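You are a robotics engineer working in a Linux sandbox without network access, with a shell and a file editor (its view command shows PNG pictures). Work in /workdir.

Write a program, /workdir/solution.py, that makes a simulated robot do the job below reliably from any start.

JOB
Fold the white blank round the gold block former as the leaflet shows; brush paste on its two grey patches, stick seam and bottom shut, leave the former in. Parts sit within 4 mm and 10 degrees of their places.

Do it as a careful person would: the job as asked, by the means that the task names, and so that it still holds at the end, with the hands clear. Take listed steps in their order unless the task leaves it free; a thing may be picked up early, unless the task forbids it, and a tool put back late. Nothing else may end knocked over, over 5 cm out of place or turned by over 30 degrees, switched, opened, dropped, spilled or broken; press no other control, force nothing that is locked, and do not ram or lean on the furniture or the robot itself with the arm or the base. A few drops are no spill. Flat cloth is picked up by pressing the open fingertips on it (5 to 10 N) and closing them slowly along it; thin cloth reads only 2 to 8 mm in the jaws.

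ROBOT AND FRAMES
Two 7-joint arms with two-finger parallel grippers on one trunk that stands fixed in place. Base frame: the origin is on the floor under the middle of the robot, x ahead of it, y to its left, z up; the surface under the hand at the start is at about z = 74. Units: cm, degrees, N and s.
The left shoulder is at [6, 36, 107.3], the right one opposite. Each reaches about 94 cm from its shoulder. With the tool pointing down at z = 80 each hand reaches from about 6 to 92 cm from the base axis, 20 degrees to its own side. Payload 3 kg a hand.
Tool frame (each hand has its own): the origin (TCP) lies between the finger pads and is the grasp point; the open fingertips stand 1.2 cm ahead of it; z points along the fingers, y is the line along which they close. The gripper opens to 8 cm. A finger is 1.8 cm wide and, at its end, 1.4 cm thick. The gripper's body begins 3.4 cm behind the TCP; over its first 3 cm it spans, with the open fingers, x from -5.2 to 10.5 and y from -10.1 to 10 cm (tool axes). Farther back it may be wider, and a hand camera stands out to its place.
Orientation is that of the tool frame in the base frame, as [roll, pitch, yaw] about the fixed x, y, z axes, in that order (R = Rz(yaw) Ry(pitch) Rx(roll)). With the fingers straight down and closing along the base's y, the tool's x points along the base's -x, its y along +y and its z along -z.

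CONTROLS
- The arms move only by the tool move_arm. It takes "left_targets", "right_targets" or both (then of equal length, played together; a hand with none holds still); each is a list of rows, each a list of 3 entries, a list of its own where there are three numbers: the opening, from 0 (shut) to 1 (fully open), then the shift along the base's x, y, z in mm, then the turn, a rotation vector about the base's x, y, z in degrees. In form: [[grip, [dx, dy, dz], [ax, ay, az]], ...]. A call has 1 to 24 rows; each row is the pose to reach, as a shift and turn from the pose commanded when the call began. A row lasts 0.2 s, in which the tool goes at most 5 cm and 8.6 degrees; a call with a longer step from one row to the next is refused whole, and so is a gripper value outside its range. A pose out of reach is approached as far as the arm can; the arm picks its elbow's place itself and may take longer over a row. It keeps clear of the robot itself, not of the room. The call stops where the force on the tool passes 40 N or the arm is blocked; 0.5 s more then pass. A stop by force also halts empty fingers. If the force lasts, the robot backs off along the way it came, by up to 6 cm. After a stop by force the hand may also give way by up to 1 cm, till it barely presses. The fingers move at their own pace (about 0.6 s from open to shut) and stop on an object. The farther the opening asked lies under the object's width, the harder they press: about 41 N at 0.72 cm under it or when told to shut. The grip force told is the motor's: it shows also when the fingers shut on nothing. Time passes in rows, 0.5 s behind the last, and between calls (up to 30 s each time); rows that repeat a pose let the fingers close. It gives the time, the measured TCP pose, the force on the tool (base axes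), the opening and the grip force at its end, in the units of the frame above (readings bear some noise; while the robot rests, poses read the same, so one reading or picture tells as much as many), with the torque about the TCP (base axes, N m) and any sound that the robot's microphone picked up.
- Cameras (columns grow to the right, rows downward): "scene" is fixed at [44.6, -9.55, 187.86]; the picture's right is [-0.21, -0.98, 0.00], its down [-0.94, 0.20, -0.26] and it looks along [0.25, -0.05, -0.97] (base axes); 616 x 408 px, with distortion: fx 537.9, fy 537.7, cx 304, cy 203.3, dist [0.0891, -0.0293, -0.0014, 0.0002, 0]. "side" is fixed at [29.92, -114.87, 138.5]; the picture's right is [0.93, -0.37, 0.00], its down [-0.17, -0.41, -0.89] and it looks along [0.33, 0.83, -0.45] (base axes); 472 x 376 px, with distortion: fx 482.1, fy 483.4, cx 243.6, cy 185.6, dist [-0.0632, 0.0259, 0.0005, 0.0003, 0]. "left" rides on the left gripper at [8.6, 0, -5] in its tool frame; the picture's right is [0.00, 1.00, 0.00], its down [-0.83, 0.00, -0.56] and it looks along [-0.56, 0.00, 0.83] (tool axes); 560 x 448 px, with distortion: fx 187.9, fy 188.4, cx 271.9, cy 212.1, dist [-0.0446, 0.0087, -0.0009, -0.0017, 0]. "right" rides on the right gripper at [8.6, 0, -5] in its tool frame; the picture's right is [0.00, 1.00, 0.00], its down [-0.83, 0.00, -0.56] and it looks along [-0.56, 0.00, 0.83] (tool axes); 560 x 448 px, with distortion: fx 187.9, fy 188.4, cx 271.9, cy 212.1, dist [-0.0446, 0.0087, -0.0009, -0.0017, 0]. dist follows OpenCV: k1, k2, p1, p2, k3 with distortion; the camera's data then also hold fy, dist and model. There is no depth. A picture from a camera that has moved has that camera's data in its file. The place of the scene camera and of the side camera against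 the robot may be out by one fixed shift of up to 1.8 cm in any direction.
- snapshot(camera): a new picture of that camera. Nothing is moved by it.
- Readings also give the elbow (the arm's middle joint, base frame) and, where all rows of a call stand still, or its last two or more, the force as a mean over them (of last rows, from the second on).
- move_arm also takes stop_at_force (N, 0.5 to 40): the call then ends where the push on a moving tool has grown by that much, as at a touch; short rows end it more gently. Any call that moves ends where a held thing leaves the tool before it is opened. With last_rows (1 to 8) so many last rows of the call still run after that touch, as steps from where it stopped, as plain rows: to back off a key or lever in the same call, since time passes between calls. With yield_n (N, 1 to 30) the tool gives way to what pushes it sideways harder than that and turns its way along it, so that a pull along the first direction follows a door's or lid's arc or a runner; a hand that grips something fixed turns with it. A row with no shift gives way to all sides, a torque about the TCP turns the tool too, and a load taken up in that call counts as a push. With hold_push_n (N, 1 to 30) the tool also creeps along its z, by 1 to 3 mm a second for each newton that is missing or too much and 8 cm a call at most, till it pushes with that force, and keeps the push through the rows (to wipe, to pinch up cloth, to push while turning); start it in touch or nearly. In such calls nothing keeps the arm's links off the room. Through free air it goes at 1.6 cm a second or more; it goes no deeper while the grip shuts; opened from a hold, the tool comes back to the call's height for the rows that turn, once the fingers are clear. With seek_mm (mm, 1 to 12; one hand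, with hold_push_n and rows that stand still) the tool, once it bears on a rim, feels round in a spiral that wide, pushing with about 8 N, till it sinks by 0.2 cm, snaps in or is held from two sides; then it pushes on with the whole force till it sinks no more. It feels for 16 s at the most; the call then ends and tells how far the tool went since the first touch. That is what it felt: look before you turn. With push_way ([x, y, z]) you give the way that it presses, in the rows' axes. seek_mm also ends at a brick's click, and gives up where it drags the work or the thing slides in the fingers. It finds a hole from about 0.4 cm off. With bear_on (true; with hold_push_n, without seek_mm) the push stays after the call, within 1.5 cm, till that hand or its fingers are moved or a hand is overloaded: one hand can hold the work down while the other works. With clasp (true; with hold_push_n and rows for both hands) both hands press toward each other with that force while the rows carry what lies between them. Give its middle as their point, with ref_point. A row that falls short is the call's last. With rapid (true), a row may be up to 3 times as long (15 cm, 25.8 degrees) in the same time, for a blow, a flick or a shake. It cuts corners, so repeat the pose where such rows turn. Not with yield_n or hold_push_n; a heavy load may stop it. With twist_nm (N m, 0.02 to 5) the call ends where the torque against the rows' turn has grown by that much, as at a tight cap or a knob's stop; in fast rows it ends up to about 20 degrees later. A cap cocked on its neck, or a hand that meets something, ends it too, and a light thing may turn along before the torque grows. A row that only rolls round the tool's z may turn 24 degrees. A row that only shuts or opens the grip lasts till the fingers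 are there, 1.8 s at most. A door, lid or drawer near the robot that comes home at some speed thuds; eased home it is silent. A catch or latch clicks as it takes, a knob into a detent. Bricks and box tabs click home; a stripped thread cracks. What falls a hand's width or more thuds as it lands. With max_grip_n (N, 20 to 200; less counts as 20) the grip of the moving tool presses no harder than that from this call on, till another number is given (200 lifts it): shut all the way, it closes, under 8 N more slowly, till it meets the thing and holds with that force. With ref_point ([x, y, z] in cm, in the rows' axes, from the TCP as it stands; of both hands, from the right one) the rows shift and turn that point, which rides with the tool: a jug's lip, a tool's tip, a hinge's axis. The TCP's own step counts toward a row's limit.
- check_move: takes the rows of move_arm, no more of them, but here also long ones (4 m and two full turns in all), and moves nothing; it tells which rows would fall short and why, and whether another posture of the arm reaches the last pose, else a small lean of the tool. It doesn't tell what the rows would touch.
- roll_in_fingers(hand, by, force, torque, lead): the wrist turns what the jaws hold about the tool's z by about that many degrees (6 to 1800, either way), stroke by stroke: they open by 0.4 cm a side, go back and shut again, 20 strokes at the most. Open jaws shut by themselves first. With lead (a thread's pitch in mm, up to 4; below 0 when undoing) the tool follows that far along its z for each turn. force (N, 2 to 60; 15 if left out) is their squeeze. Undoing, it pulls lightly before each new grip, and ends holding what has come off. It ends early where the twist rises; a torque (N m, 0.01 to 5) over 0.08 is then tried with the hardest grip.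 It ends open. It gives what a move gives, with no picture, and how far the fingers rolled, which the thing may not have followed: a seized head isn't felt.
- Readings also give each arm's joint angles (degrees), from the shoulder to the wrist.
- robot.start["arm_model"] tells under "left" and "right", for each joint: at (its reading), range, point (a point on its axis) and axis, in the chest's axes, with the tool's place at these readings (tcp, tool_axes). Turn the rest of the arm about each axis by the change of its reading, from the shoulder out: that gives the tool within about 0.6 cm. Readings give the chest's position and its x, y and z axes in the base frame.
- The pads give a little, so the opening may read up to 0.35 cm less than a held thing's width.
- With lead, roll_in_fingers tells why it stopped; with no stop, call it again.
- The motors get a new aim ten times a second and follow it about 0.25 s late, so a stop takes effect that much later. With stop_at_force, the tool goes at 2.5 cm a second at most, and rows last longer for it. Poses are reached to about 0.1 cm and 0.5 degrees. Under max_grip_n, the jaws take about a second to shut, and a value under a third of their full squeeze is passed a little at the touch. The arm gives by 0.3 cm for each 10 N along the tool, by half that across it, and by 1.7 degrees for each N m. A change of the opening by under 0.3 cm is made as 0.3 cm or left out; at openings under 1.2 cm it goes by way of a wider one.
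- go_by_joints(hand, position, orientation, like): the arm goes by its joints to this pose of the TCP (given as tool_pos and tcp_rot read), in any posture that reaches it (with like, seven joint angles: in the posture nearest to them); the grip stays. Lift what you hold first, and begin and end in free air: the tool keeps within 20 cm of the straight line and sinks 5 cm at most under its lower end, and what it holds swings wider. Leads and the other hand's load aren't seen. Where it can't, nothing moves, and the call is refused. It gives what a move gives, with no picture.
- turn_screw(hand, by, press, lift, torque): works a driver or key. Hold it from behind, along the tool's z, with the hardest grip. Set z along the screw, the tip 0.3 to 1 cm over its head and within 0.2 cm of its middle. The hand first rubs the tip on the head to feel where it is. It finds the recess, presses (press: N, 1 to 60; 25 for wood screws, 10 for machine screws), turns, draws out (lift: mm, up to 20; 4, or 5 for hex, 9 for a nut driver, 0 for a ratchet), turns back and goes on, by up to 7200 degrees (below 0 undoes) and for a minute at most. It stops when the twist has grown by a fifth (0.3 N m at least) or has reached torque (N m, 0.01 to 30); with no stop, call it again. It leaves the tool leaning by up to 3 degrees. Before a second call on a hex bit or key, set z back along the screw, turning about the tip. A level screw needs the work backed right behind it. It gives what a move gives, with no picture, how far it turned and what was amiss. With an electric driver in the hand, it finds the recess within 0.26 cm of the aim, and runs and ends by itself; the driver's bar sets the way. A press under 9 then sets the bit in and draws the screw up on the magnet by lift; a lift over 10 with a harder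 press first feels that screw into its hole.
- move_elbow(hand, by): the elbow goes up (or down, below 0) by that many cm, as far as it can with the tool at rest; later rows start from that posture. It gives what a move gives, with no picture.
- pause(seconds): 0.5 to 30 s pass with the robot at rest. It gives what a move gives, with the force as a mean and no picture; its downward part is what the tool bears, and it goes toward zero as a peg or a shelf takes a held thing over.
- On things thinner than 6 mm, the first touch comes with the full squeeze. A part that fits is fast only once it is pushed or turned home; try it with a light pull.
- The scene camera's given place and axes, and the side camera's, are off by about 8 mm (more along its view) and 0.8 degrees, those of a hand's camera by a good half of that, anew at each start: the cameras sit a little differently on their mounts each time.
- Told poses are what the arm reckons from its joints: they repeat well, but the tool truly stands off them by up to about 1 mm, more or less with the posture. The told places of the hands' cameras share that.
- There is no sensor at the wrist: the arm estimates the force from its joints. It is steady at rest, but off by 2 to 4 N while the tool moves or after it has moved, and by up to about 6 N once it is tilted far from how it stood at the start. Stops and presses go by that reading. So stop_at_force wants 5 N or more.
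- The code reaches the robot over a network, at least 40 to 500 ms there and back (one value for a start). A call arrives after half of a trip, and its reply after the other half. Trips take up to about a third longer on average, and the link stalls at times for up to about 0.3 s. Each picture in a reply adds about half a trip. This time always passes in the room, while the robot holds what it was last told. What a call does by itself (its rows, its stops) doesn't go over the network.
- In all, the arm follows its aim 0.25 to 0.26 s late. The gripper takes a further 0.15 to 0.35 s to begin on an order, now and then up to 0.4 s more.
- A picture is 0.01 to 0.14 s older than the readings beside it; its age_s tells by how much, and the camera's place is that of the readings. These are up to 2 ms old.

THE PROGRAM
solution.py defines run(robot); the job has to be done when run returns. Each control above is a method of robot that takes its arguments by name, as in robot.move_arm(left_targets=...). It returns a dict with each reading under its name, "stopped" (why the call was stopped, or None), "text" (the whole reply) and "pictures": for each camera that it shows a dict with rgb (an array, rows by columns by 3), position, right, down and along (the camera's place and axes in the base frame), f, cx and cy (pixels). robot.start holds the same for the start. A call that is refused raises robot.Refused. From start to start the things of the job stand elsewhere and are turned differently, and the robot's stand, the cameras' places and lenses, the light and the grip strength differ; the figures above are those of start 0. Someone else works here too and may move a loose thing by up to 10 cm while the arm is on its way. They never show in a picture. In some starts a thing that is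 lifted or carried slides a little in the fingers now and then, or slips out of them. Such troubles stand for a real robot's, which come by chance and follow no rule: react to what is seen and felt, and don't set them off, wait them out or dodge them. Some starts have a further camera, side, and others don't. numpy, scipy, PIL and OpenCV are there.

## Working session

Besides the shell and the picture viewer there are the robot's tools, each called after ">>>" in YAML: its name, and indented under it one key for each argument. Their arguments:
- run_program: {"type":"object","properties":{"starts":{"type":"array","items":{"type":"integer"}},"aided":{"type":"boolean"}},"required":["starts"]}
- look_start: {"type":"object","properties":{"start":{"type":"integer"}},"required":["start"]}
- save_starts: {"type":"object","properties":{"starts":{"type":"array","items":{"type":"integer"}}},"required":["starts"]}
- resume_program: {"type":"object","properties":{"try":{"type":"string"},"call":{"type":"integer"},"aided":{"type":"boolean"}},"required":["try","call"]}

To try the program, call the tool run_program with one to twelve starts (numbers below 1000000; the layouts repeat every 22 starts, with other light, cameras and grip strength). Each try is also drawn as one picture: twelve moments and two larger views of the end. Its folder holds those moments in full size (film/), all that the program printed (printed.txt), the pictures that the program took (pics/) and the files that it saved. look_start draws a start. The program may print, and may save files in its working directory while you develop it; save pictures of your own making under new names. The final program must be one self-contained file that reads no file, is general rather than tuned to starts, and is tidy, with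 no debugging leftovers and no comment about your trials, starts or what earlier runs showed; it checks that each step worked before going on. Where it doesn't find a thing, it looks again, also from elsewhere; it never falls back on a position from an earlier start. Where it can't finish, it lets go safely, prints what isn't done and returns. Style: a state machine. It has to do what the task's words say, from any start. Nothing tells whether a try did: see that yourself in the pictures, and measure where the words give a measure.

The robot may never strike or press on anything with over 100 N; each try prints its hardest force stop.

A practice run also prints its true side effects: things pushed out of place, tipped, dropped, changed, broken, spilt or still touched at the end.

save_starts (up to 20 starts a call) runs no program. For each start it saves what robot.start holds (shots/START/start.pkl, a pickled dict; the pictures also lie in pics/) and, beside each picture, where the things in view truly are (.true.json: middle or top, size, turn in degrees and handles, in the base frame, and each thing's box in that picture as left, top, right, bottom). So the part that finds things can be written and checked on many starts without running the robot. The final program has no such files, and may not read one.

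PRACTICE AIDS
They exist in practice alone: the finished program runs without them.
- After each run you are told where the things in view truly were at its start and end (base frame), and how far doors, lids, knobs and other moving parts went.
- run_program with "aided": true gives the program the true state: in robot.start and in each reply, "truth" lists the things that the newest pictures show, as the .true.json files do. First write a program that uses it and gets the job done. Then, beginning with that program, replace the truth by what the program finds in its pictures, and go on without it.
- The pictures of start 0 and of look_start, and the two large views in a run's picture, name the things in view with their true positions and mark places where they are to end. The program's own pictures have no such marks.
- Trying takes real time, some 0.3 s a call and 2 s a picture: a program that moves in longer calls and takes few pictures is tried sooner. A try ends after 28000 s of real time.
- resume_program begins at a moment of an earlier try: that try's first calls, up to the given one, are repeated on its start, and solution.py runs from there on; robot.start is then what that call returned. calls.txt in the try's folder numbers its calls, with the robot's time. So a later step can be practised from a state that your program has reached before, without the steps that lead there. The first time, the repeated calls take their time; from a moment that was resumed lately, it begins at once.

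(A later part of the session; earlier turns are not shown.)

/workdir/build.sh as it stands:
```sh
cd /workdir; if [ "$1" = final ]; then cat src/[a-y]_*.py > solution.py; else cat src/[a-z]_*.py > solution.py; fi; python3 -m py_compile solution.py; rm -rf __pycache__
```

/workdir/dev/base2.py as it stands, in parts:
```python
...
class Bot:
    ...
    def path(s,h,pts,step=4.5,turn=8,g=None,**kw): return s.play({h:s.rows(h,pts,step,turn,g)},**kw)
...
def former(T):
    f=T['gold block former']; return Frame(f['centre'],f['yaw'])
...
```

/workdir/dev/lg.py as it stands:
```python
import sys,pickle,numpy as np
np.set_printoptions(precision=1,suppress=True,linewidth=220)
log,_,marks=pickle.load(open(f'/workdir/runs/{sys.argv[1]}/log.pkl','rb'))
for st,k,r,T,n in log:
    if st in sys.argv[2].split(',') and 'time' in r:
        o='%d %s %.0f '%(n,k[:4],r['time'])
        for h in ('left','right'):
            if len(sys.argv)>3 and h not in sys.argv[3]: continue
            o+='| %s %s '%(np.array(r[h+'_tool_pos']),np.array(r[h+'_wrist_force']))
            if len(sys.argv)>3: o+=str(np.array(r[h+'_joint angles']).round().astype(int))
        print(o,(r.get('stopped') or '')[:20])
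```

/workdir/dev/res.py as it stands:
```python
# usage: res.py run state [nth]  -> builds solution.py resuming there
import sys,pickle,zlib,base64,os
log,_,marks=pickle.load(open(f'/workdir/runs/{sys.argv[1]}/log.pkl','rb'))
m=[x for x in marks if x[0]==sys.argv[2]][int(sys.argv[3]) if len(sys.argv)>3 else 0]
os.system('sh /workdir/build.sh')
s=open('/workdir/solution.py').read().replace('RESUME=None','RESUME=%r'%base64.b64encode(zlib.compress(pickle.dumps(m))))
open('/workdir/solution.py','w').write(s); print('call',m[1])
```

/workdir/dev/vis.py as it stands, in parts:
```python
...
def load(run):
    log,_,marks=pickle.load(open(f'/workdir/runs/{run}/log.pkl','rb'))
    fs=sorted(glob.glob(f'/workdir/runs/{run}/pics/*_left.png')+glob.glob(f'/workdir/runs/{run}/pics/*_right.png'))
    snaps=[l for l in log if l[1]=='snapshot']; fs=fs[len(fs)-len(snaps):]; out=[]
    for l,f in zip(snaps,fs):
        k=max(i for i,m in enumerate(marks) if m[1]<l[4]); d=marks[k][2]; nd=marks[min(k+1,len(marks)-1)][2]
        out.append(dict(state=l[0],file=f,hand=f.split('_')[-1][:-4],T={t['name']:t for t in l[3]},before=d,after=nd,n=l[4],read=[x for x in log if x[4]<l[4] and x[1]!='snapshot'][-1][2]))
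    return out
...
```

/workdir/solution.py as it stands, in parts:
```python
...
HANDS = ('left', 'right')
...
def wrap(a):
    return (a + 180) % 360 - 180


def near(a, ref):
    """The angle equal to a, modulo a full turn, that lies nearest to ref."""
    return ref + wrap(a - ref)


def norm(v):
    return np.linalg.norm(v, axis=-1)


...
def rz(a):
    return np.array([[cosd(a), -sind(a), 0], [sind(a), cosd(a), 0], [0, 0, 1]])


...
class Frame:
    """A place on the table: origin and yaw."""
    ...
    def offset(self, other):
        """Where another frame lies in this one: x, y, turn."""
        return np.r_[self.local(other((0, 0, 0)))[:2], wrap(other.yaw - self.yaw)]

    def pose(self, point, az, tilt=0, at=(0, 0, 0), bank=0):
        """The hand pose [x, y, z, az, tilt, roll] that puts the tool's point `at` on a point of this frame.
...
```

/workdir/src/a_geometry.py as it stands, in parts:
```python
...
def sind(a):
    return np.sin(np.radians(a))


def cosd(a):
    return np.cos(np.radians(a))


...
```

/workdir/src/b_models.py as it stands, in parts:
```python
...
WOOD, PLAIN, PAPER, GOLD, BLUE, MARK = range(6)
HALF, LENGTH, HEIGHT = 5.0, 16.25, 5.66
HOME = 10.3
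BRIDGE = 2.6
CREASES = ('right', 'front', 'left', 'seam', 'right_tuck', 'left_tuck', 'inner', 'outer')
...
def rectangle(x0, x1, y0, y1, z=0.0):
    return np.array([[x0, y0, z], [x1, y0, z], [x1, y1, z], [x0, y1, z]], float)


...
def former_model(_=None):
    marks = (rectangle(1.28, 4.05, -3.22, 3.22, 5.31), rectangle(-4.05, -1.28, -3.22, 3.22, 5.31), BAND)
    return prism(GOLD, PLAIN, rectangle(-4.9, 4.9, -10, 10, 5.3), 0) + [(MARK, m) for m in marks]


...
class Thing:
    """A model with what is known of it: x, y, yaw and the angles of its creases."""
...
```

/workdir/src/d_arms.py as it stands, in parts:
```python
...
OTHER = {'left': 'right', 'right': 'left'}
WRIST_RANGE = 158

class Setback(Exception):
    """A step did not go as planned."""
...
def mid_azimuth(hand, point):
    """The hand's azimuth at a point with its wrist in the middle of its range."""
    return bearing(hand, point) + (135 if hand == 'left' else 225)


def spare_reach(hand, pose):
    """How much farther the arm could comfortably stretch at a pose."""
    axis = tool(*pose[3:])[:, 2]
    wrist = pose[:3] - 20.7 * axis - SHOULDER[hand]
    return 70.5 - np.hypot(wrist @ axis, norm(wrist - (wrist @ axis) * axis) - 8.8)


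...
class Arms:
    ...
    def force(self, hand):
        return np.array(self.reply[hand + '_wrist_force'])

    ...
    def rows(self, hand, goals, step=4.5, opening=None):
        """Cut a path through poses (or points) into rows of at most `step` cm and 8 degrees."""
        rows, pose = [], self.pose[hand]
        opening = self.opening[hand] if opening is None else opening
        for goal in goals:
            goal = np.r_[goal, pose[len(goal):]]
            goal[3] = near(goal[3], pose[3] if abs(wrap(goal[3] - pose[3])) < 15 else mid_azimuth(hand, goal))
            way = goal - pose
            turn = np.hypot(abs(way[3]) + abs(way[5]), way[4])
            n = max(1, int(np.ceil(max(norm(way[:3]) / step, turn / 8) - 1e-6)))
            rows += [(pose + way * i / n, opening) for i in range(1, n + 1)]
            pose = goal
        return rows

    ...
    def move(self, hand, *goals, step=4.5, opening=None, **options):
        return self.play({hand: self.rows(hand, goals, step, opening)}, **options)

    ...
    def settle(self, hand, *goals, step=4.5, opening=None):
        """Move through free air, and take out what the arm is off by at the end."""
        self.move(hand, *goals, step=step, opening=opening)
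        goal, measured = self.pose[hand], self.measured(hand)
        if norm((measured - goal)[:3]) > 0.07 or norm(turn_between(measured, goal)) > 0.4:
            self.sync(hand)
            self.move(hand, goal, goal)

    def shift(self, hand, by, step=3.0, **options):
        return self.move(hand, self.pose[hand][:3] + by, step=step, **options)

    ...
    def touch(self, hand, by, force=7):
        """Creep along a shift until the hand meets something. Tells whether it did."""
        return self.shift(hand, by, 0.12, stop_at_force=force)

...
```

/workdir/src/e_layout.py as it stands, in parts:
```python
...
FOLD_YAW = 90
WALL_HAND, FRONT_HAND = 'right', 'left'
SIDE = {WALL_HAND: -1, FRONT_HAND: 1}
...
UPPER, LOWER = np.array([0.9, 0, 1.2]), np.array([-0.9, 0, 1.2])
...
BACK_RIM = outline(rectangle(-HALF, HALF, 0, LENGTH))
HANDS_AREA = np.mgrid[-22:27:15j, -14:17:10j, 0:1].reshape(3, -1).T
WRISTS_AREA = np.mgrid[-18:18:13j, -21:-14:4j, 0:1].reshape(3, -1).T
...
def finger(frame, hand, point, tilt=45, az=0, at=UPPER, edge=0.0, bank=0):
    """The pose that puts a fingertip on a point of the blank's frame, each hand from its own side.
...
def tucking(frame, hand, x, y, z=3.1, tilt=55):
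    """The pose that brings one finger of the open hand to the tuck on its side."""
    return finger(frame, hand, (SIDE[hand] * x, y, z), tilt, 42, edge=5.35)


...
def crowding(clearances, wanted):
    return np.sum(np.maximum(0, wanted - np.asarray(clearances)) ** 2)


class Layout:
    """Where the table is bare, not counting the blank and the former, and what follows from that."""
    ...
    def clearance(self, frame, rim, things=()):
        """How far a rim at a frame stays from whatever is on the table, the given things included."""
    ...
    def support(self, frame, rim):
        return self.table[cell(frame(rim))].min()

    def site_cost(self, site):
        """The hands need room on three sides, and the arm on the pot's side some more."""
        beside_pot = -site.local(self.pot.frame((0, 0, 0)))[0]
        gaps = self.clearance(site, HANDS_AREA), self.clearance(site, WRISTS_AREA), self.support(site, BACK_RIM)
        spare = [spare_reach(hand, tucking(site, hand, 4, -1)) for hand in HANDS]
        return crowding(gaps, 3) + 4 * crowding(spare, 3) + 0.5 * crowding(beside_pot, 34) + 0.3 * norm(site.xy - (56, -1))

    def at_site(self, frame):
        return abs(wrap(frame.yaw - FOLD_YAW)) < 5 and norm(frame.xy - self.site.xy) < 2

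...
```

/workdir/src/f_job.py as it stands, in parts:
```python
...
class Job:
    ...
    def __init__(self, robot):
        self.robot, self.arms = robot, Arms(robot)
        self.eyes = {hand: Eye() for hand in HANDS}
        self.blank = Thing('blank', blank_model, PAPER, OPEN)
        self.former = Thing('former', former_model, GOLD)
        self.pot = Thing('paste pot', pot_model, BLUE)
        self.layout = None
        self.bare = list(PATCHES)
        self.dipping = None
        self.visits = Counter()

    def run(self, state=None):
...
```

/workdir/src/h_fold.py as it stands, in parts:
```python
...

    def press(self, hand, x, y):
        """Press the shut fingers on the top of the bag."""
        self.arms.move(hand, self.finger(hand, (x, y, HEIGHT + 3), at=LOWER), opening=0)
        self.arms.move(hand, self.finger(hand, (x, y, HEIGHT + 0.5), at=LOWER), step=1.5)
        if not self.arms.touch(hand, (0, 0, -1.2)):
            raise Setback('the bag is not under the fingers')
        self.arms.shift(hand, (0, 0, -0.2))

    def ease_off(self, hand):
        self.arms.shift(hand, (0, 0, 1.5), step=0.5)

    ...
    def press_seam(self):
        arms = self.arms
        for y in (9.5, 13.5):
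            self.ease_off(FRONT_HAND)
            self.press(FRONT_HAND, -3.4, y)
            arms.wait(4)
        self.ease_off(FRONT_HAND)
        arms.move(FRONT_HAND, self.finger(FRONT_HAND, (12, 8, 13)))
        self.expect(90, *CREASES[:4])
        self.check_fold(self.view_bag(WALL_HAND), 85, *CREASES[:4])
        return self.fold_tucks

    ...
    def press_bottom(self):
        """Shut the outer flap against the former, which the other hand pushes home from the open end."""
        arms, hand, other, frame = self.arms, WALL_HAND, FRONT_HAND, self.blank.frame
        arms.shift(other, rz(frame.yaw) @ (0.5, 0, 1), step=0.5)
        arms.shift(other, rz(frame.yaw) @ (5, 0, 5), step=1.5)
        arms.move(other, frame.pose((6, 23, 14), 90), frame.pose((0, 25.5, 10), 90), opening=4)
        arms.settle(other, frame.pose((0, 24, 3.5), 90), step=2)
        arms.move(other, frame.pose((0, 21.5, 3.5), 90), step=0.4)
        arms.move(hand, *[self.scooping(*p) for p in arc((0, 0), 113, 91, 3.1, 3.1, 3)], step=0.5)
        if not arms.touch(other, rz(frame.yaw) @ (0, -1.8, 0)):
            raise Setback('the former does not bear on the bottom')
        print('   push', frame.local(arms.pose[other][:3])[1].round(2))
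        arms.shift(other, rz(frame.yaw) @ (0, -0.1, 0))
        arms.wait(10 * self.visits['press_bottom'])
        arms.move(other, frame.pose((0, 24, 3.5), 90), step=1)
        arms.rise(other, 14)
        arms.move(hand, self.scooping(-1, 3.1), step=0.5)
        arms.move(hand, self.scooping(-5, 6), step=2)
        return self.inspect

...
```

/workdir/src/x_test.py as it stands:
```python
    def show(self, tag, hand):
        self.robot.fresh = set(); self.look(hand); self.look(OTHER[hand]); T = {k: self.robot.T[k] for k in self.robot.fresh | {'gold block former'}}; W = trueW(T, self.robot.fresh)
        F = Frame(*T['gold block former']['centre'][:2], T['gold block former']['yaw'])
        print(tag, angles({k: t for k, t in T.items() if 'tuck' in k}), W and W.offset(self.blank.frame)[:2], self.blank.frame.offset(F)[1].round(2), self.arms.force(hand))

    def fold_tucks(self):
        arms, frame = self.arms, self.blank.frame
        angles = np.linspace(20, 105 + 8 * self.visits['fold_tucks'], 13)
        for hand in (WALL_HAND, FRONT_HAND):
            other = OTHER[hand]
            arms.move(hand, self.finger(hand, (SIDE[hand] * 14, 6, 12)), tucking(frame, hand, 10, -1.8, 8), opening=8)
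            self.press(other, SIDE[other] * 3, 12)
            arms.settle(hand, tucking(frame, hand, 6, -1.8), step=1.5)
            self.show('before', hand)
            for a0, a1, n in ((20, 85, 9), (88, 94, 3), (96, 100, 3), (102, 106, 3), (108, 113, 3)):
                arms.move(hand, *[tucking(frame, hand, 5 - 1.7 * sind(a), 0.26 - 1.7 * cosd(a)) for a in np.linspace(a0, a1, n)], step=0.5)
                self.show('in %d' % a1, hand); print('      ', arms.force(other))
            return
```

```bash
cd /workdir && mv src/x_test.py bak/x_test2.py && python3 - <<'E'
p='src/d_arms.py'; s=open(p).read()
s=s.replace('''            goal[3] = near(goal[3], pose[3] if abs(wrap(goal[3] - pose[3])) < 15 else mid_azimuth(hand, goal))
''','''            middle = mid_azimuth(hand, goal) + OUTWARD[hand] * max(goal[4], 0) / 2
            goal[3] = near(goal[3], pose[3] if abs(wrap(goal[3] - pose[3])) < 15 else middle)
''').replace("WRIST_RANGE = 158","OUTWARD = {'left': 1, 'right': -1}\nWRIST_RANGE = 158").replace("(135 if hand == 'left' else 225)","180 - 45 * OUTWARD[hand]")
open(p,'w').write(s)
p='src/h_fold.py'; s=open(p).read()
a=s.index("    def press(self"); b=s.index("    def ease_off")
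s=s[:a]+'''    def press(self, hand, pose, opening):
        """Lower the hand onto the bag, whose top it should meet at a pose, and bear on it."""
        arms, up = self.arms, np.eye(6)[2]
        arms.move(hand, pose + 3.5 * up, opening=opening)
        arms.move(hand, pose + 1.3 * up, step=1.5)
        if not arms.touch(hand, (0, 0, -2)) or arms.pose[hand][2] > pose[2] + 0.55:
            raise Setback('the fingers did not meet the top of the bag')
        arms.shift(hand, (0, 0, -0.2))

'''+s[b:]
s=s.replace("self.press(FRONT_HAND, -3.4, y)","self.press(FRONT_HAND, self.finger(FRONT_HAND, (-3.4, y, HEIGHT), at=LOWER), 0)")
a=s.index("    def fold_tucks"); b=s.index("            arms.settle(hand, tucking(frame, hand, 6")
s=s[:a]+'''    def fold_tucks(self):
        """Press each tuck a little past square, so that it stays far enough in for the inner flap to slide over it.

        The other hand holds the bag down with one finger and, with the second, limits how far the former gives way.
        """
        arms, frame = self.arms, self.blank.frame
        angles = np.linspace(20, 110 + 6 * self.visits['fold_tucks'], 13)
        self.former_end = frame.offset(self.former.frame)[1] + FORMER_HALF
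        for hand in (WALL_HAND, FRONT_HAND):
            other = OTHER[hand]
            self.former_end = max(self.former_end + 0.55, HOME + FORMER_HALF + 0.85)
            arms.move(hand, self.finger(hand, (SIDE[hand] * 14, 6, 12)), tucking(frame, hand, 10, -1.8, 8), opening=8)
            pin = SIDE[other] * 3, self.former_end - 7.9, HEIGHT
            self.press(other, self.finger(other, pin, 45, 0, LOWER, -4, -9), 8)
'''+s[b:]
s=s.replace("        arms.shift(hand, (0, 0, 1.5), step=0.5)","        arms.shift(hand, (0, 0, 2), step=0.5)").replace("self.arms.shift(hand, (0, 0, 1.5), step=0.5)","self.arms.shift(hand, (0, 0, 2), step=0.5)")
s=s.replace('''        arms.move(other, frame.pose((6, 23, 14), 90), frame.pose((0, 25.5, 10), 90), opening=4)
        arms.settle(other, frame.pose((0, 24, 3.5), 90), step=2)
        arms.move(other, frame.pose((0, 21.5, 3.5), 90), step=0.4)
''','''        arms.move(other, frame.pose((6, 23, 14), 90), behind(self.former_end + 2, 9), opening=4)
        arms.settle(other, behind(self.former_end + 2), step=2)
        arms.move(other, behind(HOME + FORMER_HALF + 0.3), step=0.4)
''').replace("arms.move(other, frame.pose((0, 24, 3.5), 90), step=1)","arms.move(other, behind(self.former_end + 1), step=1)")
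s=s.replace('''FRONT_HAND, self.blank.frame
        arms.shift(other, rz(frame.yaw) @ (0.5''','''FRONT_HAND, self.blank.frame

        def behind(y, z=3.5):
            return frame.pose((0, y + 0.9, z), 90)
        arms.shift(other, rz(frame.yaw) @ (0.5''')
open(p,'w').write(s)
p='src/b_models.py'; s=open(p).read()
s=s.replace("HOME = 10.3\nBRIDGE = 2.6","HOME, FORMER_HALF, BRIDGE = 10.3, 10.0, 2.6").replace("rectangle(-4.9, 4.9, -10, 10, 5.3)","rectangle(-4.9, 4.9, -FORMER_HALF, FORMER_HALF, 5.3)")
open(p,'w').write(s)
p='src/e_layout.py'; s=open(p).read()
a=s.index("        gaps = self.clearance(site, HANDS_AREA)"); b=s.index("    def at_site")
s=s[:a]+'''        gaps = self.clearance(site, HANDS_AREA), self.clearance(site, WRISTS_AREA)
        margins = [spare_reach(hand, tucking(site, hand, 4, -1)) for hand in HANDS] + [self.support(site, BACK_RIM)]
        return (crowding(gaps, 3) + 4 * crowding(margins, 2) + 0.5 * crowding(beside_pot, 34)
                + 0.3 * norm(site.xy - (56, -1)))

'''+s[b:]
open(p,'w').write(s)
p='src/f_job.py'; s=open(p).read()
s=s.replace("        self.dipping = None\n","        self.dipping = None\n        self.former_end = None\n")
open(p,'w').write(s)
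E
sh build.sh; cat > dev/site.py <<'E'
import sys,pickle,glob; sys.path.insert(0,'/workdir')
from solution import *
for run in sys.argv[1:]:
    log,_,marks=pickle.load(open(f'/workdir/runs/{run}/log.pkl','rb'))
    d=marks[1][2]; L=Layout.__new__(Layout); L.pot=Thing('p',pot_model,BLUE); L.pot.state=d['things'][2][0]
    L.table,L.room=d['layout'][0].astype(float),d['layout'][1].astype(float)
    s=min([Frame(x, y, FOLD_YAW) for x in range(48, 63) for y in range(-14, 11)],key=L.site_cost)
    print(run,'old',np.array(d['layout'][2]),'new',s.xy,np.array([L.clearance(s,HANDS_AREA),L.clearance(s,WRISTS_AREA),L.support(s,BACK_RIM)]+[spare_reach(h,tucking(s,h,4,-1)) for h in HANDS]),L.pot.state[:2])
E
mv dev/site.py dev/sites.py; python3 dev/sites.py 037_start22 037_start26 037_start23 037_start1 029_start7 029_start24 029_start25 031_start6
```

```text
037_start22 old [ 55. -11.] new [ 56. -11.] [ 3.   12.    6.5   2.13  8.27] [ 79.73 -51.57]
037_start26 old [57. -6.] new [57. -6.] [ 3.   11.5   2.5   3.17  6.5 ] [ 74.8  -49.62]
037_start23 old [50. -1.] new [50. -1.] [ 8.5   2.69 13.5  11.23 11.85] [ 52.96 -34.63]
037_start1 old [50.  0.] new [50.  0.] [ 9.5   3.   13.5  11.54 11.54] [ 53.07 -34.72]
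029_start7 old [57.  5.] new [56.  5.] [7.   7.28 6.5  7.25 4.43] [ 85.19 -28.58]
029_start24 old [57. -6.] new [56. -6.] [ 3.   12.    6.    4.08  7.46] [ 74.05 -44.95]
029_start25 old [57. -1.] new [57. -1.] [ 8.02 16.    2.5   4.79  5.35] [ 74.88 -37.9 ]
031_start6 old [56. -1.] new [56. -1.] [ 3.    7.76 11.5   5.72  6.28] [ 64.17 -46.49]
```

>>> run_program:
  starts: [22,26,1]
  aided: true

```text
start 22: the program ran to its end; ended at 368 s after 182 calls; force stops 0; side effects: bag blank front is still touched; bag blank inner is still touched; picture: runs/040_start22/film.png
truly, at the start (base frame, cm): white bag blank middle [67.2, -24.6, 74.0], turned -131.0 degrees; gold block former middle [81.4, 3.1, 76.6], turned -22.0 degrees; white bag blank inner bottom flap middle [49.8, -29.9, 76.0], turned to 21.5 degrees (shut 90.0, open 0.0); white bag blank right tuck middle [55.2, -24.4, 74.8], turned to 24.0 degrees (shut 90.0, open 0.0); white bag blank front middle [57.1, -36.4, 75.4], turned to 8.1 degrees (shut 90.0, open 0.0); white bag blank outer bottom flap middle [59.7, -18.2, 74.9], turned to 25.5 degrees (shut 90.0, open 0.0); white bag blank right side middle [62.2, -30.6, 74.2], turned to 3.6 degrees (shut 90.0, open 0.0); top board middle [65.8, 54.2, 75.1], turned -90.0 degrees; white bag blank left tuck middle [65.2, -12.9, 75.2], turned to 24.0 degrees (shut 90.0, open 0.0); white bag blank left side middle [72.3, -18.9, 74.6], turned to 11.0 degrees (shut 90.0, open 0.0); white bag blank seam flap middle [75.1, -16.2, 75.9], turned to 22.0 degrees (shut 90.0, open 0.0); press bed middle [79.5, 54.2, 83.1], turned -90.0 degrees; press board middle [65.8, 29.2, 74.8], turned -90.0 degrees
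truly, at the end (base frame, cm): white bag blank middle [46.9, -10.5, 74.0], turned 89.0 degrees; gold block former middle [44.7, -10.5, 76.7], turned 89.0 degrees; white bag blank right tuck middle [55.7, -6.9, 76.8], turned to 51.8 degrees (shut 90.0, open 0.0); white bag blank inner bottom flap middle [56.2, -10.8, 78.5], turned to 40.4 degrees (shut 90.0, open 0.0); white bag blank outer bottom flap middle [56.7, -10.7, 74.8], turned to 22.8 degrees (shut 90.0, open 0.0); white bag blank front middle [46.8, -10.6, 79.7], turned to 89.6 degrees (shut 90.0, open 0.0); white bag blank right side middle [46.8, -5.6, 76.9], turned to 90.6 degrees (shut 90.0, open 0.0); white bag blank left tuck middle [55.6, -14.5, 76.8], turned to 52.5 degrees (shut 90.0, open 0.0); white bag blank seam flap middle [46.3, -14.1, 79.5], turned to 89.4 degrees (shut 90.0, open 0.0); white bag blank left side middle [46.6, -15.5, 76.8], turned to 90.4 degrees (shut 90.0, open 0.0); blue banded bundle middle [79.5, 21.2, 75.1], turned -90.0 degrees; press board middle [65.8, 29.2, 74.8], turned -90.0 degrees; wing nut middle [89.6, 18.9, 76.0], turned 0.0 degrees
truly, parts that move: white bag blank inner bottom flap turns from 90 (shut) to 0 (open) degrees: 21.5 at the start, 21.5 to 40.4 on the way, 40.4 at the end; white bag blank right tuck turns from 90 (shut) to 0 (open) degrees: 24 at the start, 24 to 90.2 on the way, 51.8 at the end; white bag blank front turns from 90 (shut) to 0 (open) degrees: 8.1 at the start, 8 to 89.6 on the way, 89.6 at the end; white bag blank outer bottom flap turns from 90 (shut) to 0 (open) degrees: 25.5 at the start, 19.8 to 25.5 on the way, 22.8 at the end; white bag blank right side turns from 90 (shut) to 0 (open) degrees: 3.6 at the start, 2.3 to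 91.3 on the way, 90.6 at the end; white bag blank left tuck turns from 90 (shut) to 0 (open) degrees: 24 at the start, 24 to 90.1 on the way, 52.5 at the end; white bag blank left side turns from 90 (shut) to 0 (open) degrees: 11 at the start, 11 to 90.4 on the way, 90.4 at the end; white bag blank seam flap turns from 90 (shut) to 0 (open) degrees: 22 at the start, 22 to 91.8 on the way, 89.4 at the end
   paste [np.float64(1.0), np.float64(0.88)]
   check ('left', 'seam') 54
fold_wall t=228 err[-0.02 -0.    1.48] FinW[-0.04 10.33  0.  ] f=8 ls=51 obf=23 rs=2 sf=54
   check ('right', 'front', 'left', 'seam') 90
press_seam t=290 err[ 0.21 -0.05  0.54] FinW[-0.04 10.33  0.  ] f=89 ls=90 rs=91 sf=90
   check ('right_tuck', 'left_tuck') 74
fold_tucks t=355 err[ 0.13 -0.85  0.54] FinW[-0.04 10.33  0.  ] lt=52 rt=52
fold_inner: the inner flap catches on the tucks

start 26: the program ran to its end; ended at 424 s after 220 calls; force stops 0; side effects: none; picture: runs/040_start26/film.png
truly, at the start (base frame, cm): white bag blank middle [74.0, -14.8, 74.0], turned -110.0 degrees; gold block former middle [87.0, 7.8, 76.6], turned 93.0 degrees; white bag blank inner bottom flap middle [59.7, -26.0, 76.0], turned to 21.5 degrees (shut 90.0, open 0.0); press board middle [70.8, 34.2, 74.8], turned -90.0 degrees; white bag blank right tuck middle [62.7, -18.9, 74.8], turned to 24.0 degrees (shut 90.0, open 0.0); white bag blank front middle [68.8, -29.3, 75.4], turned to 8.1 degrees (shut 90.0, open 0.0); blue banded bundle middle [84.5, 26.2, 75.1], turned -90.0 degrees; white bag blank right side middle [71.5, -22.2, 74.2], turned to 3.6 degrees (shut 90.0, open 0.0); white bag blank outer bottom flap middle [64.7, -11.5, 74.9], turned to 25.5 degrees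 (shut 90.0, open 0.0); red banded bundle middle [84.5, 34.2, 75.1], turned -90.0 degrees; paste pot brush middle [75.1, -49.6, 80.8], turned -74.0 degrees; white bag blank left tuck middle [67.8, -4.5, 75.2], turned to 24.0 degrees (shut 90.0, open 0.0); white bag blank seam flap middle [78.3, -4.0, 75.9], turned to 22.0 degrees (shut 90.0, open 0.0); green banded bundle middle [84.5, 42.2, 75.1], turned -90.0 degrees; paste pot middle [75.1, -49.6, 77.1], turned -74.0 degrees; wing nut middle [94.6, 23.9, 76.0], turned 0.0 degrees
truly, at the end (base frame, cm): white bag blank middle [49.2, -5.8, 74.0], turned 88.0 degrees; gold block former middle [47.0, -5.7, 76.7], turned 88.0 degrees
truly, parts that move: white bag blank inner bottom flap turns from 90 (shut) to 0 (open) degrees: 21.5 at the start, 21.5 to 89.9 on the way, 89.9 at the end; white bag blank right tuck turns from 90 (shut) to 0 (open) degrees: 24 at the start, 24 to 104 on the way, 89.2 at the end; white bag blank front turns from 90 (shut) to 0 (open) degrees: 8.1 at the start, 8 to 88.3 on the way, 88 at the end; white bag blank right side turns from 90 (shut) to 0 (open) degrees: 3.6 at the start, 2.2 to 91.4 on the way, 91.2 at the end; white bag blank outer bottom flap turns from 90 (shut) to 0 (open) degrees: 25.5 at the start, 20.2 to 90.5 on the way, 90.5 at the end; white bag blank left tuck turns from 90 (shut) to 0 (open) degrees: 24 at the start, 24 to 104 on the way, 89.2 at the end; white bag blank seam flap turns from 90 (shut) to 0 (open) degrees: 22 at the start, 22 to 91.3 on the way, 87.5 at the end; white bag blank left side turns from 90 (shut) to 0 (open) degrees: 11 at the start, 11 to 90.7 on the way, 89.8 at the end
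   paste [np.float64(1.0), np.float64(0.84)]
   check ('left', 'seam') 54
fold_wall t=230 err[0.11 0.05 1.78] FinW[ 0.02 10.53  0.  ] f=8 ls=51 obf=23 rs=2 sf=53
   check ('right', 'front', 'left', 'seam') 90
press_seam t=290 err[ 0.    0.06 -0.9 ] FinW[-0.04 10.63  0.  ] f=88 ls=90 rs=91 sf=87
   check ('right_tuck', 'left_tuck') 90
fold_tucks t=354 err[ 0.01 -0.34 -0.9 ] FinW[-0.05 11.13  0.  ] lt=60 rt=60
   check ('inner',) 78
fold_inner t=370 err[ 0.01 -0.34 -0.9 ] FinW[-0.05 11.13  0.  ] ibf=71 lt=79 rt=78
   push 21.09
   check ('outer',) 90
   home [-0.02  0.16  0.02]
inspect t=424 err[ 0.02  0.01 -0.41] FinW[ 0.02 10.33  0.  ]

start 1: the program ran to its end; ended at 94 s after 58 calls; force stops 0; side effects: none; picture: runs/040_start1/film.png
truly, at the start (base frame, cm): white bag blank middle [60.0, -7.2, 74.0], turned 97.0 degrees; gold block former middle [48.8, 24.0, 76.6], turned 59.0 degrees; paste pot brush middle [53.1, -34.7, 80.8], turned -69.0 degrees; paste pot middle [53.1, -34.7, 77.1], turned -69.0 degrees; white bag blank seam flap middle [60.9, -18.7, 75.9], turned to 22.0 degrees (shut 90.0, open 0.0); white bag blank left side middle [60.8, -14.8, 74.6], turned to 11.0 degrees (shut 90.0, open 0.0); white bag blank front middle [58.0, 8.2, 75.4], turned to 8.1 degrees (shut 90.0, open 0.0); blue banded bundle middle [64.5, 41.2, 75.1], turned -90.0 degrees; white bag blank left tuck middle [70.0, -13.6, 75.2], turned to 24.0 degrees (shut 90.0, open 0.0); white bag blank inner bottom flap middle [67.6, 9.3, 76.0], turned to 21.5 degrees (shut 90.0, open 0.0); wing nut middle [74.6, 38.9, 76.0], turned 0.0 degrees; press board middle [50.8, 49.2, 74.8], turned -90.0 degrees; white bag blank outer bottom flap middle [69.7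, -6.0, 74.9], turned to 25.5 degrees (shut 90.0, open 0.0); red banded bundle middle [64.5, 49.2, 75.1], turned -90.0 degrees; medium former middle [74.2, -57.5, 94.9], turned -90.0 degrees; white bag blank right side middle [58.9, 0.6, 74.2], turned to 3.6 degrees (shut 90.0, open 0.0)
truly, at the end (base frame, cm): white bag blank middle [41.8, 0.2, 74.0], turned 90.0 degrees; gold block former middle [39.5, 0.1, 76.7], turned 90.0 degrees; paste pot brush middle [53.4, -26.2, 79.2], turned -78.0 degrees; paste pot middle [53.1, -34.7, 77.1], turned -69.0 degrees; white bag blank seam flap middle [41.4, -11.3, 75.8], turned to 22.0 degrees (shut 90.0, open 0.0); white bag blank left tuck middle [51.1, -7.3, 75.2], turned to 24.0 degrees (shut 90.0, open 0.0); white bag blank left side middle [41.7, -7.5, 74.6], turned to 11.0 degrees (shut 90.0, open 0.0); white bag blank outer bottom flap middle [51.7, 0.3, 74.8], turned to 25.5 degrees (shut 90.0, open 0.0); white bag blank right tuck middle [51.0, 8.0, 74.8], turned to 24.0 degrees (shut 90.0, open 0.0); press board middle [50.8, 49.2, 74.8], turned -90.0 degrees; white bag blank right side middle [41.7, 8.1, 74.2], turned to 2.2 degrees (shut 90.0, open 0.0); leaflet middle [84.5, -0.9, 87.3], turned -85.0 degrees; medium former middle [74.2, -57.5, 94.9], turned -90.0 degrees; white bag blank inner bottom flap middle [51.4, 15.7, 75.8], turned to 21.5 degrees (shut 90.0, open 0.0); white bag blank front middle [41.7, 15.7, 75.1], turned to 8.0 degrees (shut 90.0, open 0.0); red banded bundle middle [64.5, 49.2, 75.1], turned -90.0 degrees
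truly, parts that move: white bag blank seam flap turns from 90 (shut) to 0 (open) degrees: 22 at the start, 22 to 22 on the way, 22 at the end; white bag blank left side turns from 90 (shut) to 0 (open) degrees: 11 at the start, 11 to 11 on the way, 11 at the end; white bag blank front turns from 90 (shut) to 0 (open) degrees: 8.1 at the start, 8 to 8.1 on the way, 8 at the end; white bag blank left tuck turns from 90 (shut) to 0 (open) degrees: 24 at the start, 24 to 24 on the way, 24 at the end; white bag blank inner bottom flap turns from 90 (shut) to 0 (open) degrees: 21.5 at the start, 21.5 to 21.5 on the way, 21.5 at the end; white bag blank outer bottom flap turns from 90 (shut) to 0 (open) degrees: 25.5 at the start, 25.5 to 25.5 on the way, 25.5 at the end; white bag blank right side turns from 90 (shut) to 0 (open) degrees: 3.6 at the start, 2.2 to 3.6 on the way, 2.2 at the end; white bag blank right tuck turns from 90 (shut) to 0 (open) degrees: 24 at the start, 24 to 24 on the way, 24 at the end
   TEXT 58 ['heard: thud', 'stopped in row 12 (right hand): the held thing left the tool; the commanded pose is now the measured one']
dip: the move ended early: stopped in row 12 (right hand): the held thing left the tool; the commanded pose is now the measured one
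```

```bash
cd /workdir && python3 dev/lg.py 040_start22 fold_tucks | sed -n '3,11p;17,24p'; echo; python3 dev/lg.py 040_start26 fold_tucks | sed -n '3,11p;17,24p'
```

```text
150 move 295 | [38.4 -7.3 81.8] [ 1.  -0.3 -1.3] | [ 62.5 -18.2  82. ] [-2.8 -1.8 -0.4]  
151 move 299 | [38.5 -7.3 80.6] [1.5 0.  0.9] | [ 62.5 -18.2  82. ] [-2.9 -1.8 -0.4]  stopped in row 14 (l
152 move 299 | [38.5 -7.2 80.6] [1.2 0.3 5.4] | [ 62.5 -18.2  82. ] [-2.8 -1.8 -0.5]  
153 move 301 | [38.5 -7.2 80.6] [1.4 0.2 5.6] | [ 62.5 -14.2  77.1] [-2.7 -1.8  1.2]  
154 move 302 | [38.5 -7.2 80.6] [1.4 0.3 5.1] | [ 62.7 -14.2  77. ] [-2.5 -1.4  1.8]  
155 move 306 | [38.5 -7.2 80.6] [1.5 0.2 5.2] | [ 60.  -11.7  77.1] [ 1.5 -3.1 -0.6]  
156 paus 313 | [38.5 -7.2 80.6] [1.5 0.2 5.2] | [ 60.  -11.7  77.1] [ 0.8 -2.9 -0.3]  
157 move 315 | [38.5 -7.2 80.6] [1.6 0.3 5.1] | [ 63.3 -15.3  77. ] [-1.3 -1.  -0.2]  
158 move 316 | [38.5 -7.2 80.6] [ 1.1 -0.1  5.3] | [ 62.8 -20.2  84.2] [-2.7 -1.  -0.5]  
164 move 326 | [62.6 -3.1 81.9] [1.6 0.  0.2] | [ 37.9 -13.7  81.8] [-2.  -0.9 -0.6]  
165 move 329 | [62.7 -3.1 81.9] [ 1.9 -0.2 -0.1] | [ 37.9 -13.7  80.5] [-1.2 -1.4  0.6]  stopped in row 14 (r
166 move 330 | [62.6 -3.1 81.9] [ 1.9 -0.2 -0.1] | [ 38.  -13.7  80.5] [-2.5 -0.8  6.8]  
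167 move 332 | [62.6 -7.1 77. ] [1.3 2.7 0.6] | [ 38.  -13.7  80.5] [-2.9 -0.8  6.7]  
168 move 333 | [62.7 -7.1 77. ] [1.1 1.7 1.4] | [ 38.  -13.7  80.5] [-2.9 -0.8  6.5]  
169 move 337 | [60.  -9.6 77. ] [ 6.2  2.3 -0.2] | [ 38.  -13.7  80.5] [-2.9 -0.8  6. ]  
170 paus 343 | [59.9 -9.6 77. ] [6.2 2.4 0. ] | [ 38.  -13.7  80.5] [-2.9 -0.8  6.4]  
171 move 345 | [63.4 -6.2 77. ] [1.2 1.8 2. ] | [ 38.  -13.7  80.5] [-3.  -0.7  6.3]  

161 move 295 | [39.6 -2.2 81.8] [-0.6 -1.   1.4] | [ 63.6 -13.6  82. ] [ 0.8 -2.2  0.7]  
162 move 299 | [39.6 -2.2 80.6] [-0.1 -0.1  2.4] | [ 63.6 -13.6  82. ] [ 0.9 -2.1  0.6]  stopped in row 14 (l
163 move 300 | [39.6 -2.2 80.5] [-1.2 -0.2  5.7] | [ 63.6 -13.6  82. ] [ 1.  -2.3  0.6]  
164 move 301 | [39.6 -2.2 80.5] [-1.6 -0.2  6. ] | [63.7 -9.6 77.1] [ 2.2 -2.6 -0.3]  
165 move 305 | [39.6 -2.2 80.5] [-3.3  0.8  5.9] | [61.1 -7.1 77.1] [ 6.7 -2.2 -2.1]  
166 paus 311 | [39.6 -2.2 80.5] [-3.4  0.6  6.3] | [61.1 -7.1 77.1] [ 6.7 -2.1 -1.9]  
167 move 313 | [39.6 -2.2 80.5] [-3.2  0.5  6.3] | [ 64.4 -10.7  77.1] [ 0.7 -0.6 -0.2]  
168 move 315 | [39.6 -2.2 80.5] [-1.8  0.4  5.5] | [ 63.7 -15.6  84.3] [ 1.1 -0.6 -2.4]  
169 move 316 | [39.6 -2.2 82.3] [ 1.3  0.3 -0.6] | [ 63.8 -15.5  84.3] [ 1.3 -0.7 -1.7]  
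175 move 327 | [64.1  1.5 82. ] [ 1.7  2.1 -0.3] | [39.  -8.4 80.6] [ 1.5 -2.   1.1]  stopped in row 14 (r
176 move 328 | [64.1  1.5 82. ] [ 1.8  2.1 -0.2] | [39.  -8.5 80.6] [ 1.4 -2.2  4.6]  
177 move 330 | [64.  -2.5 77.1] [1.5 0.1 0.4] | [39.  -8.5 80.6] [ 1.4 -2.3  4.6]  
178 move 331 | [64.  -2.5 77.1] [2.4 0.2 0.7] | [39.  -8.5 80.6] [ 1.5 -2.2  4.6]  
179 move 335 | [61.2 -4.8 77.1] [ 6.4  1.4 -1.2] | [39.  -8.5 80.6] [ 1.4 -2.2  4.6]  
180 paus 342 | [61.1 -4.8 77.1] [ 6.3  1.7 -1.2] | [39.  -8.5 80.6] [ 1.3 -2.2  4.8]  
181 move 344 | [64.7 -1.5 77.1] [1.3 0.4 0.3] | [39.  -8.5 80.6] [ 1.3 -2.2  4.6]  
182 move 345 | [64.3  3.5 84.2] [ 2.8 -0.4  1.1] | [39.  -8.5 80.6] [ 0.7 -1.7  6. ]  
```

```bash
cd /workdir && python3 - <<'E'
s=open('bak/x_test2.py').read()
s=s[:s.index("    def fold_tucks")]
h=open('src/h_fold.py').read()
f=h[h.index("    def fold_tucks"):h.index("            arms.move(hand, *[tucking(frame, hand, 5 - 1.7")]
s+=f+"""            self.show('before', hand); print('      ', arms.force(other))
            for a0, a1, n in ((20, 60, 6), (65, 85, 3), (88, 96, 3), (99, 106, 3), (109, 116, 3)):
                arms.move(hand, *[tucking(frame, hand, 5 - 1.7 * sind(a), 0.26 - 1.7 * cosd(a)) for a in np.linspace(a0, a1, n)], step=0.5)
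                self.show('in %d' % a1, hand); print('      ', arms.force(other))
            return
"""
open('src/x_test.py','w').write(s)
E
python3 dev/res.py 040_start22 fold_tucks
```

```text
call 147
```

>>> resume_program:
  try: "040_start22"
  call: 147
  aided: true

```text
start 22: the program ran to its end; ended at 313 s after 24 calls; force stops 0; side effects: bag blank tuck left is still touched; bag blank front is still touched; picture: runs/041_start22/film.png
truly, at the start (base frame, cm): white bag blank middle [67.2, -24.6, 74.0], turned -131.0 degrees; gold block former middle [81.4, 3.1, 76.6], turned -22.0 degrees; white bag blank inner bottom flap middle [49.8, -29.9, 76.0], turned to 21.5 degrees (shut 90.0, open 0.0); white bag blank right tuck middle [55.2, -24.4, 74.8], turned to 24.0 degrees (shut 90.0, open 0.0); white bag blank front middle [57.1, -36.4, 75.4], turned to 8.1 degrees (shut 90.0, open 0.0); white bag blank outer bottom flap middle [59.7, -18.2, 74.9], turned to 25.5 degrees (shut 90.0, open 0.0); white bag blank right side middle [62.2, -30.6, 74.2], turned to 3.6 degrees (shut 90.0, open 0.0); top board middle [65.8, 54.2, 75.1], turned -90.0 degrees; white bag blank left tuck middle [65.2, -12.9, 75.2], turned to 24.0 degrees (shut 90.0, open 0.0); white bag blank left side middle [72.3, -18.9, 74.6], turned to 11.0 degrees (shut 90.0, open 0.0); white bag blank seam flap middle [75.1, -16.2, 75.9], turned to 22.0 degrees (shut 90.0, open 0.0); press bed middle [79.5, 54.2, 83.1], turned -90.0 degrees; press board middle [65.8, 29.2, 74.8], turned -90.0 degrees
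truly, at the end (base frame, cm): white bag blank middle [47.1, -10.6, 74.0], turned 88.0 degrees; gold block former middle [44.9, -10.6, 76.7], turned 88.0 degrees; white bag blank outer bottom flap middle [56.9, -11.0, 74.8], turned to 22.8 degrees (shut 90.0, open 0.0); white bag blank inner bottom flap middle [56.7, -11.1, 79.0], turned to 21.5 degrees (shut 90.0, open 0.0); white bag blank left tuck middle [54.8, -14.5, 76.8], turned to 90.1 degrees (shut 90.0, open 0.0); white bag blank right tuck middle [56.4, -6.6, 76.8], turned to 24.0 degrees (shut 90.0, open 0.0); white bag blank front middle [47.0, -10.7, 79.7], turned to 89.2 degrees (shut 90.0, open 0.0); white bag blank right side middle [47.1, -5.7, 76.9], turned to 91.0 degrees (shut 90.0, open 0.0); white bag blank seam flap middle [46.4, -14.2, 79.5], turned to 89.9 degrees (shut 90.0, open 0.0); white bag blank left side middle [46.7, -15.6, 76.8], turned to 89.9 degrees (shut 90.0, open 0.0); blue banded bundle middle [79.5, 21.2, 75.1], turned -90.0 degrees; press board middle [65.8, 29.2, 74.8], turned -90.0 degrees; wing nut middle [89.6, 18.9, 76.0], turned 0.0 degrees; leaflet middle [103.7, -14.3, 87.3], turned -92.0 degrees; paste pot middle [79.8, -51.9, 77.1], turned -101.0 degrees
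truly, parts that move: white bag blank inner bottom flap turns from 90 (shut) to 0 (open) degrees: 21.5 at the start, 21.5 to 21.5 on the way, 21.5 at the end; white bag blank right tuck turns from 90 (shut) to 0 (open) degrees: 24 at the start, 24 to 24 on the way, 24 at the end; white bag blank front turns from 90 (shut) to 0 (open) degrees: 8.1 at the start, 8 to 89.3 on the way, 89.2 at the end; white bag blank outer bottom flap turns from 90 (shut) to 0 (open) degrees: 25.5 at the start, 19.8 to 25.5 on the way, 22.8 at the end; white bag blank right side turns from 90 (shut) to 0 (open) degrees: 3.6 at the start, 2.3 to 91.3 on the way, 91 at the end; white bag blank left tuck turns from 90 (shut) to 0 (open) degrees: 24 at the start, 24 to 90.1 on the way, 90.1 at the end; white bag blank left side turns from 90 (shut) to 0 (open) degrees: 11 at the start, 11 to 90.2 on the way, 89.9 at the end; white bag blank seam flap turns from 90 (shut) to 0 (open) degrees: 22 at the start, 22 to 91.8 on the way, 89.9 at the end
before lt=24 rt=24 [ 0.21 -0.05] 10.38 [-2.6 -2.9 -0.1]
       [1.1 1.8 4.4]
in 60 lt=66 rt=24 [ 0.21 -0.05] 10.38 [ 0.  -3.7  1.4]
       [1.  1.8 4.6]
in 85 lt=87 rt=24 [ 0.21 -0.05] 10.38 [-0.8 -1.1  0.5]
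       [1.1 1.7 4.1]
in 96 lt=90 rt=24 [ 0.12 -0.25] 10.58 [ 0.5 -2.1 -0.5]
       [1.2 1.8 4.3]
in 106 lt=90 rt=24 [ 0.27 -0.44] 10.78 [ 0.1 -3.1 -0.7]
       [1.2 1.8 4.8]
in 116 lt=90 rt=24 [ 0.28 -0.64] 10.98 [-0.2 -3.4 -0.4]
       [1.2 1.8 4.5]
fold_tucks t=313 err[ 0.28 -0.64  1.54] FinW[-0.08 10.33  0.  ] lt=90 rt=24
```

```bash
cd /workdir && rm src/x_test.py && python3 - <<'E'
p='src/h_fold.py'; s=open(p).read()
s=s.replace("def press(self, hand, pose, opening):","def press(self, hand, pose, opening, depth):").replace("        arms.shift(hand, (0, 0, -0.2))\n\n    def ease","        arms.shift(hand, (0, 0, -depth))\n\n    def ease")
s=s.replace("HEIGHT), at=LOWER), 0)","HEIGHT), at=LOWER), 0, 0.25)").replace("LOWER, -4, -9), 8)","LOWER, -4, -9), 8, 0.5)").replace("pin = SIDE[other] * 3,","pin = SIDE[other] * 3.4,")
open(p,'w').write(s)
E
ls runs/040_start1/pics runs/030_start24/pics | grep png | tr '\n' ' '; ls runs/040_start22/pics | grep png | tr '\n' ' '; sed -n '50,60p' runs/040_start1/calls.txt
```

```text
000_left.png 000_right.png 000_scene.png 000_side.png 002_left.png 003_right.png 005_left.png 006_right.png 010_left.png 013_left.png 017_left.png 021_right.png 024_right.png 028_right.png 030_right.png 053_right.png 055_right.png 058_right.png 062_right.png 065_right.png 069_right.png 075_right.png 079_right.png 082_right.png 000_left.png 000_right.png 000_scene.png 000_side.png 002_left.png 003_right.png 005_left.png 006_right.png 010_left.png 013_left.png 017_left.png 021_right.png 023_right.png 027_right.png 030_right.png 050_right.png 052_right.png 055_right.png 058_right.png 061_right.png 064_right.png 071_right.png 000_left.png 000_right.png 000_scene.png 000_side.png 002_left.png 003_right.png 006_left.png 007_right.png 011_left.png 013_left.png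 017_left.png 021_right.png 024_right.png 028_right.png 042_left.png 045_left.png 061_left.png 067_right.png 088_right.png 091_right.png 093_right.png 096_right.png 099_right.png 102_right.png 109_right.png 113_right.png 116_right.png 120_right.png 126_right.png 130_right.png 134_right.png 138_right.png 151_right.png 179_right.png 211_left.png 50 79.8 s move_arm
51 82.7 s move_arm
52 82.8 s snapshot
53 84.2 s move_arm
54 85.3 s move_arm
55 89.9 s move_arm
56 91.0 s move_arm
57 91.1 s snapshot
58 94.4 s move_arm
```

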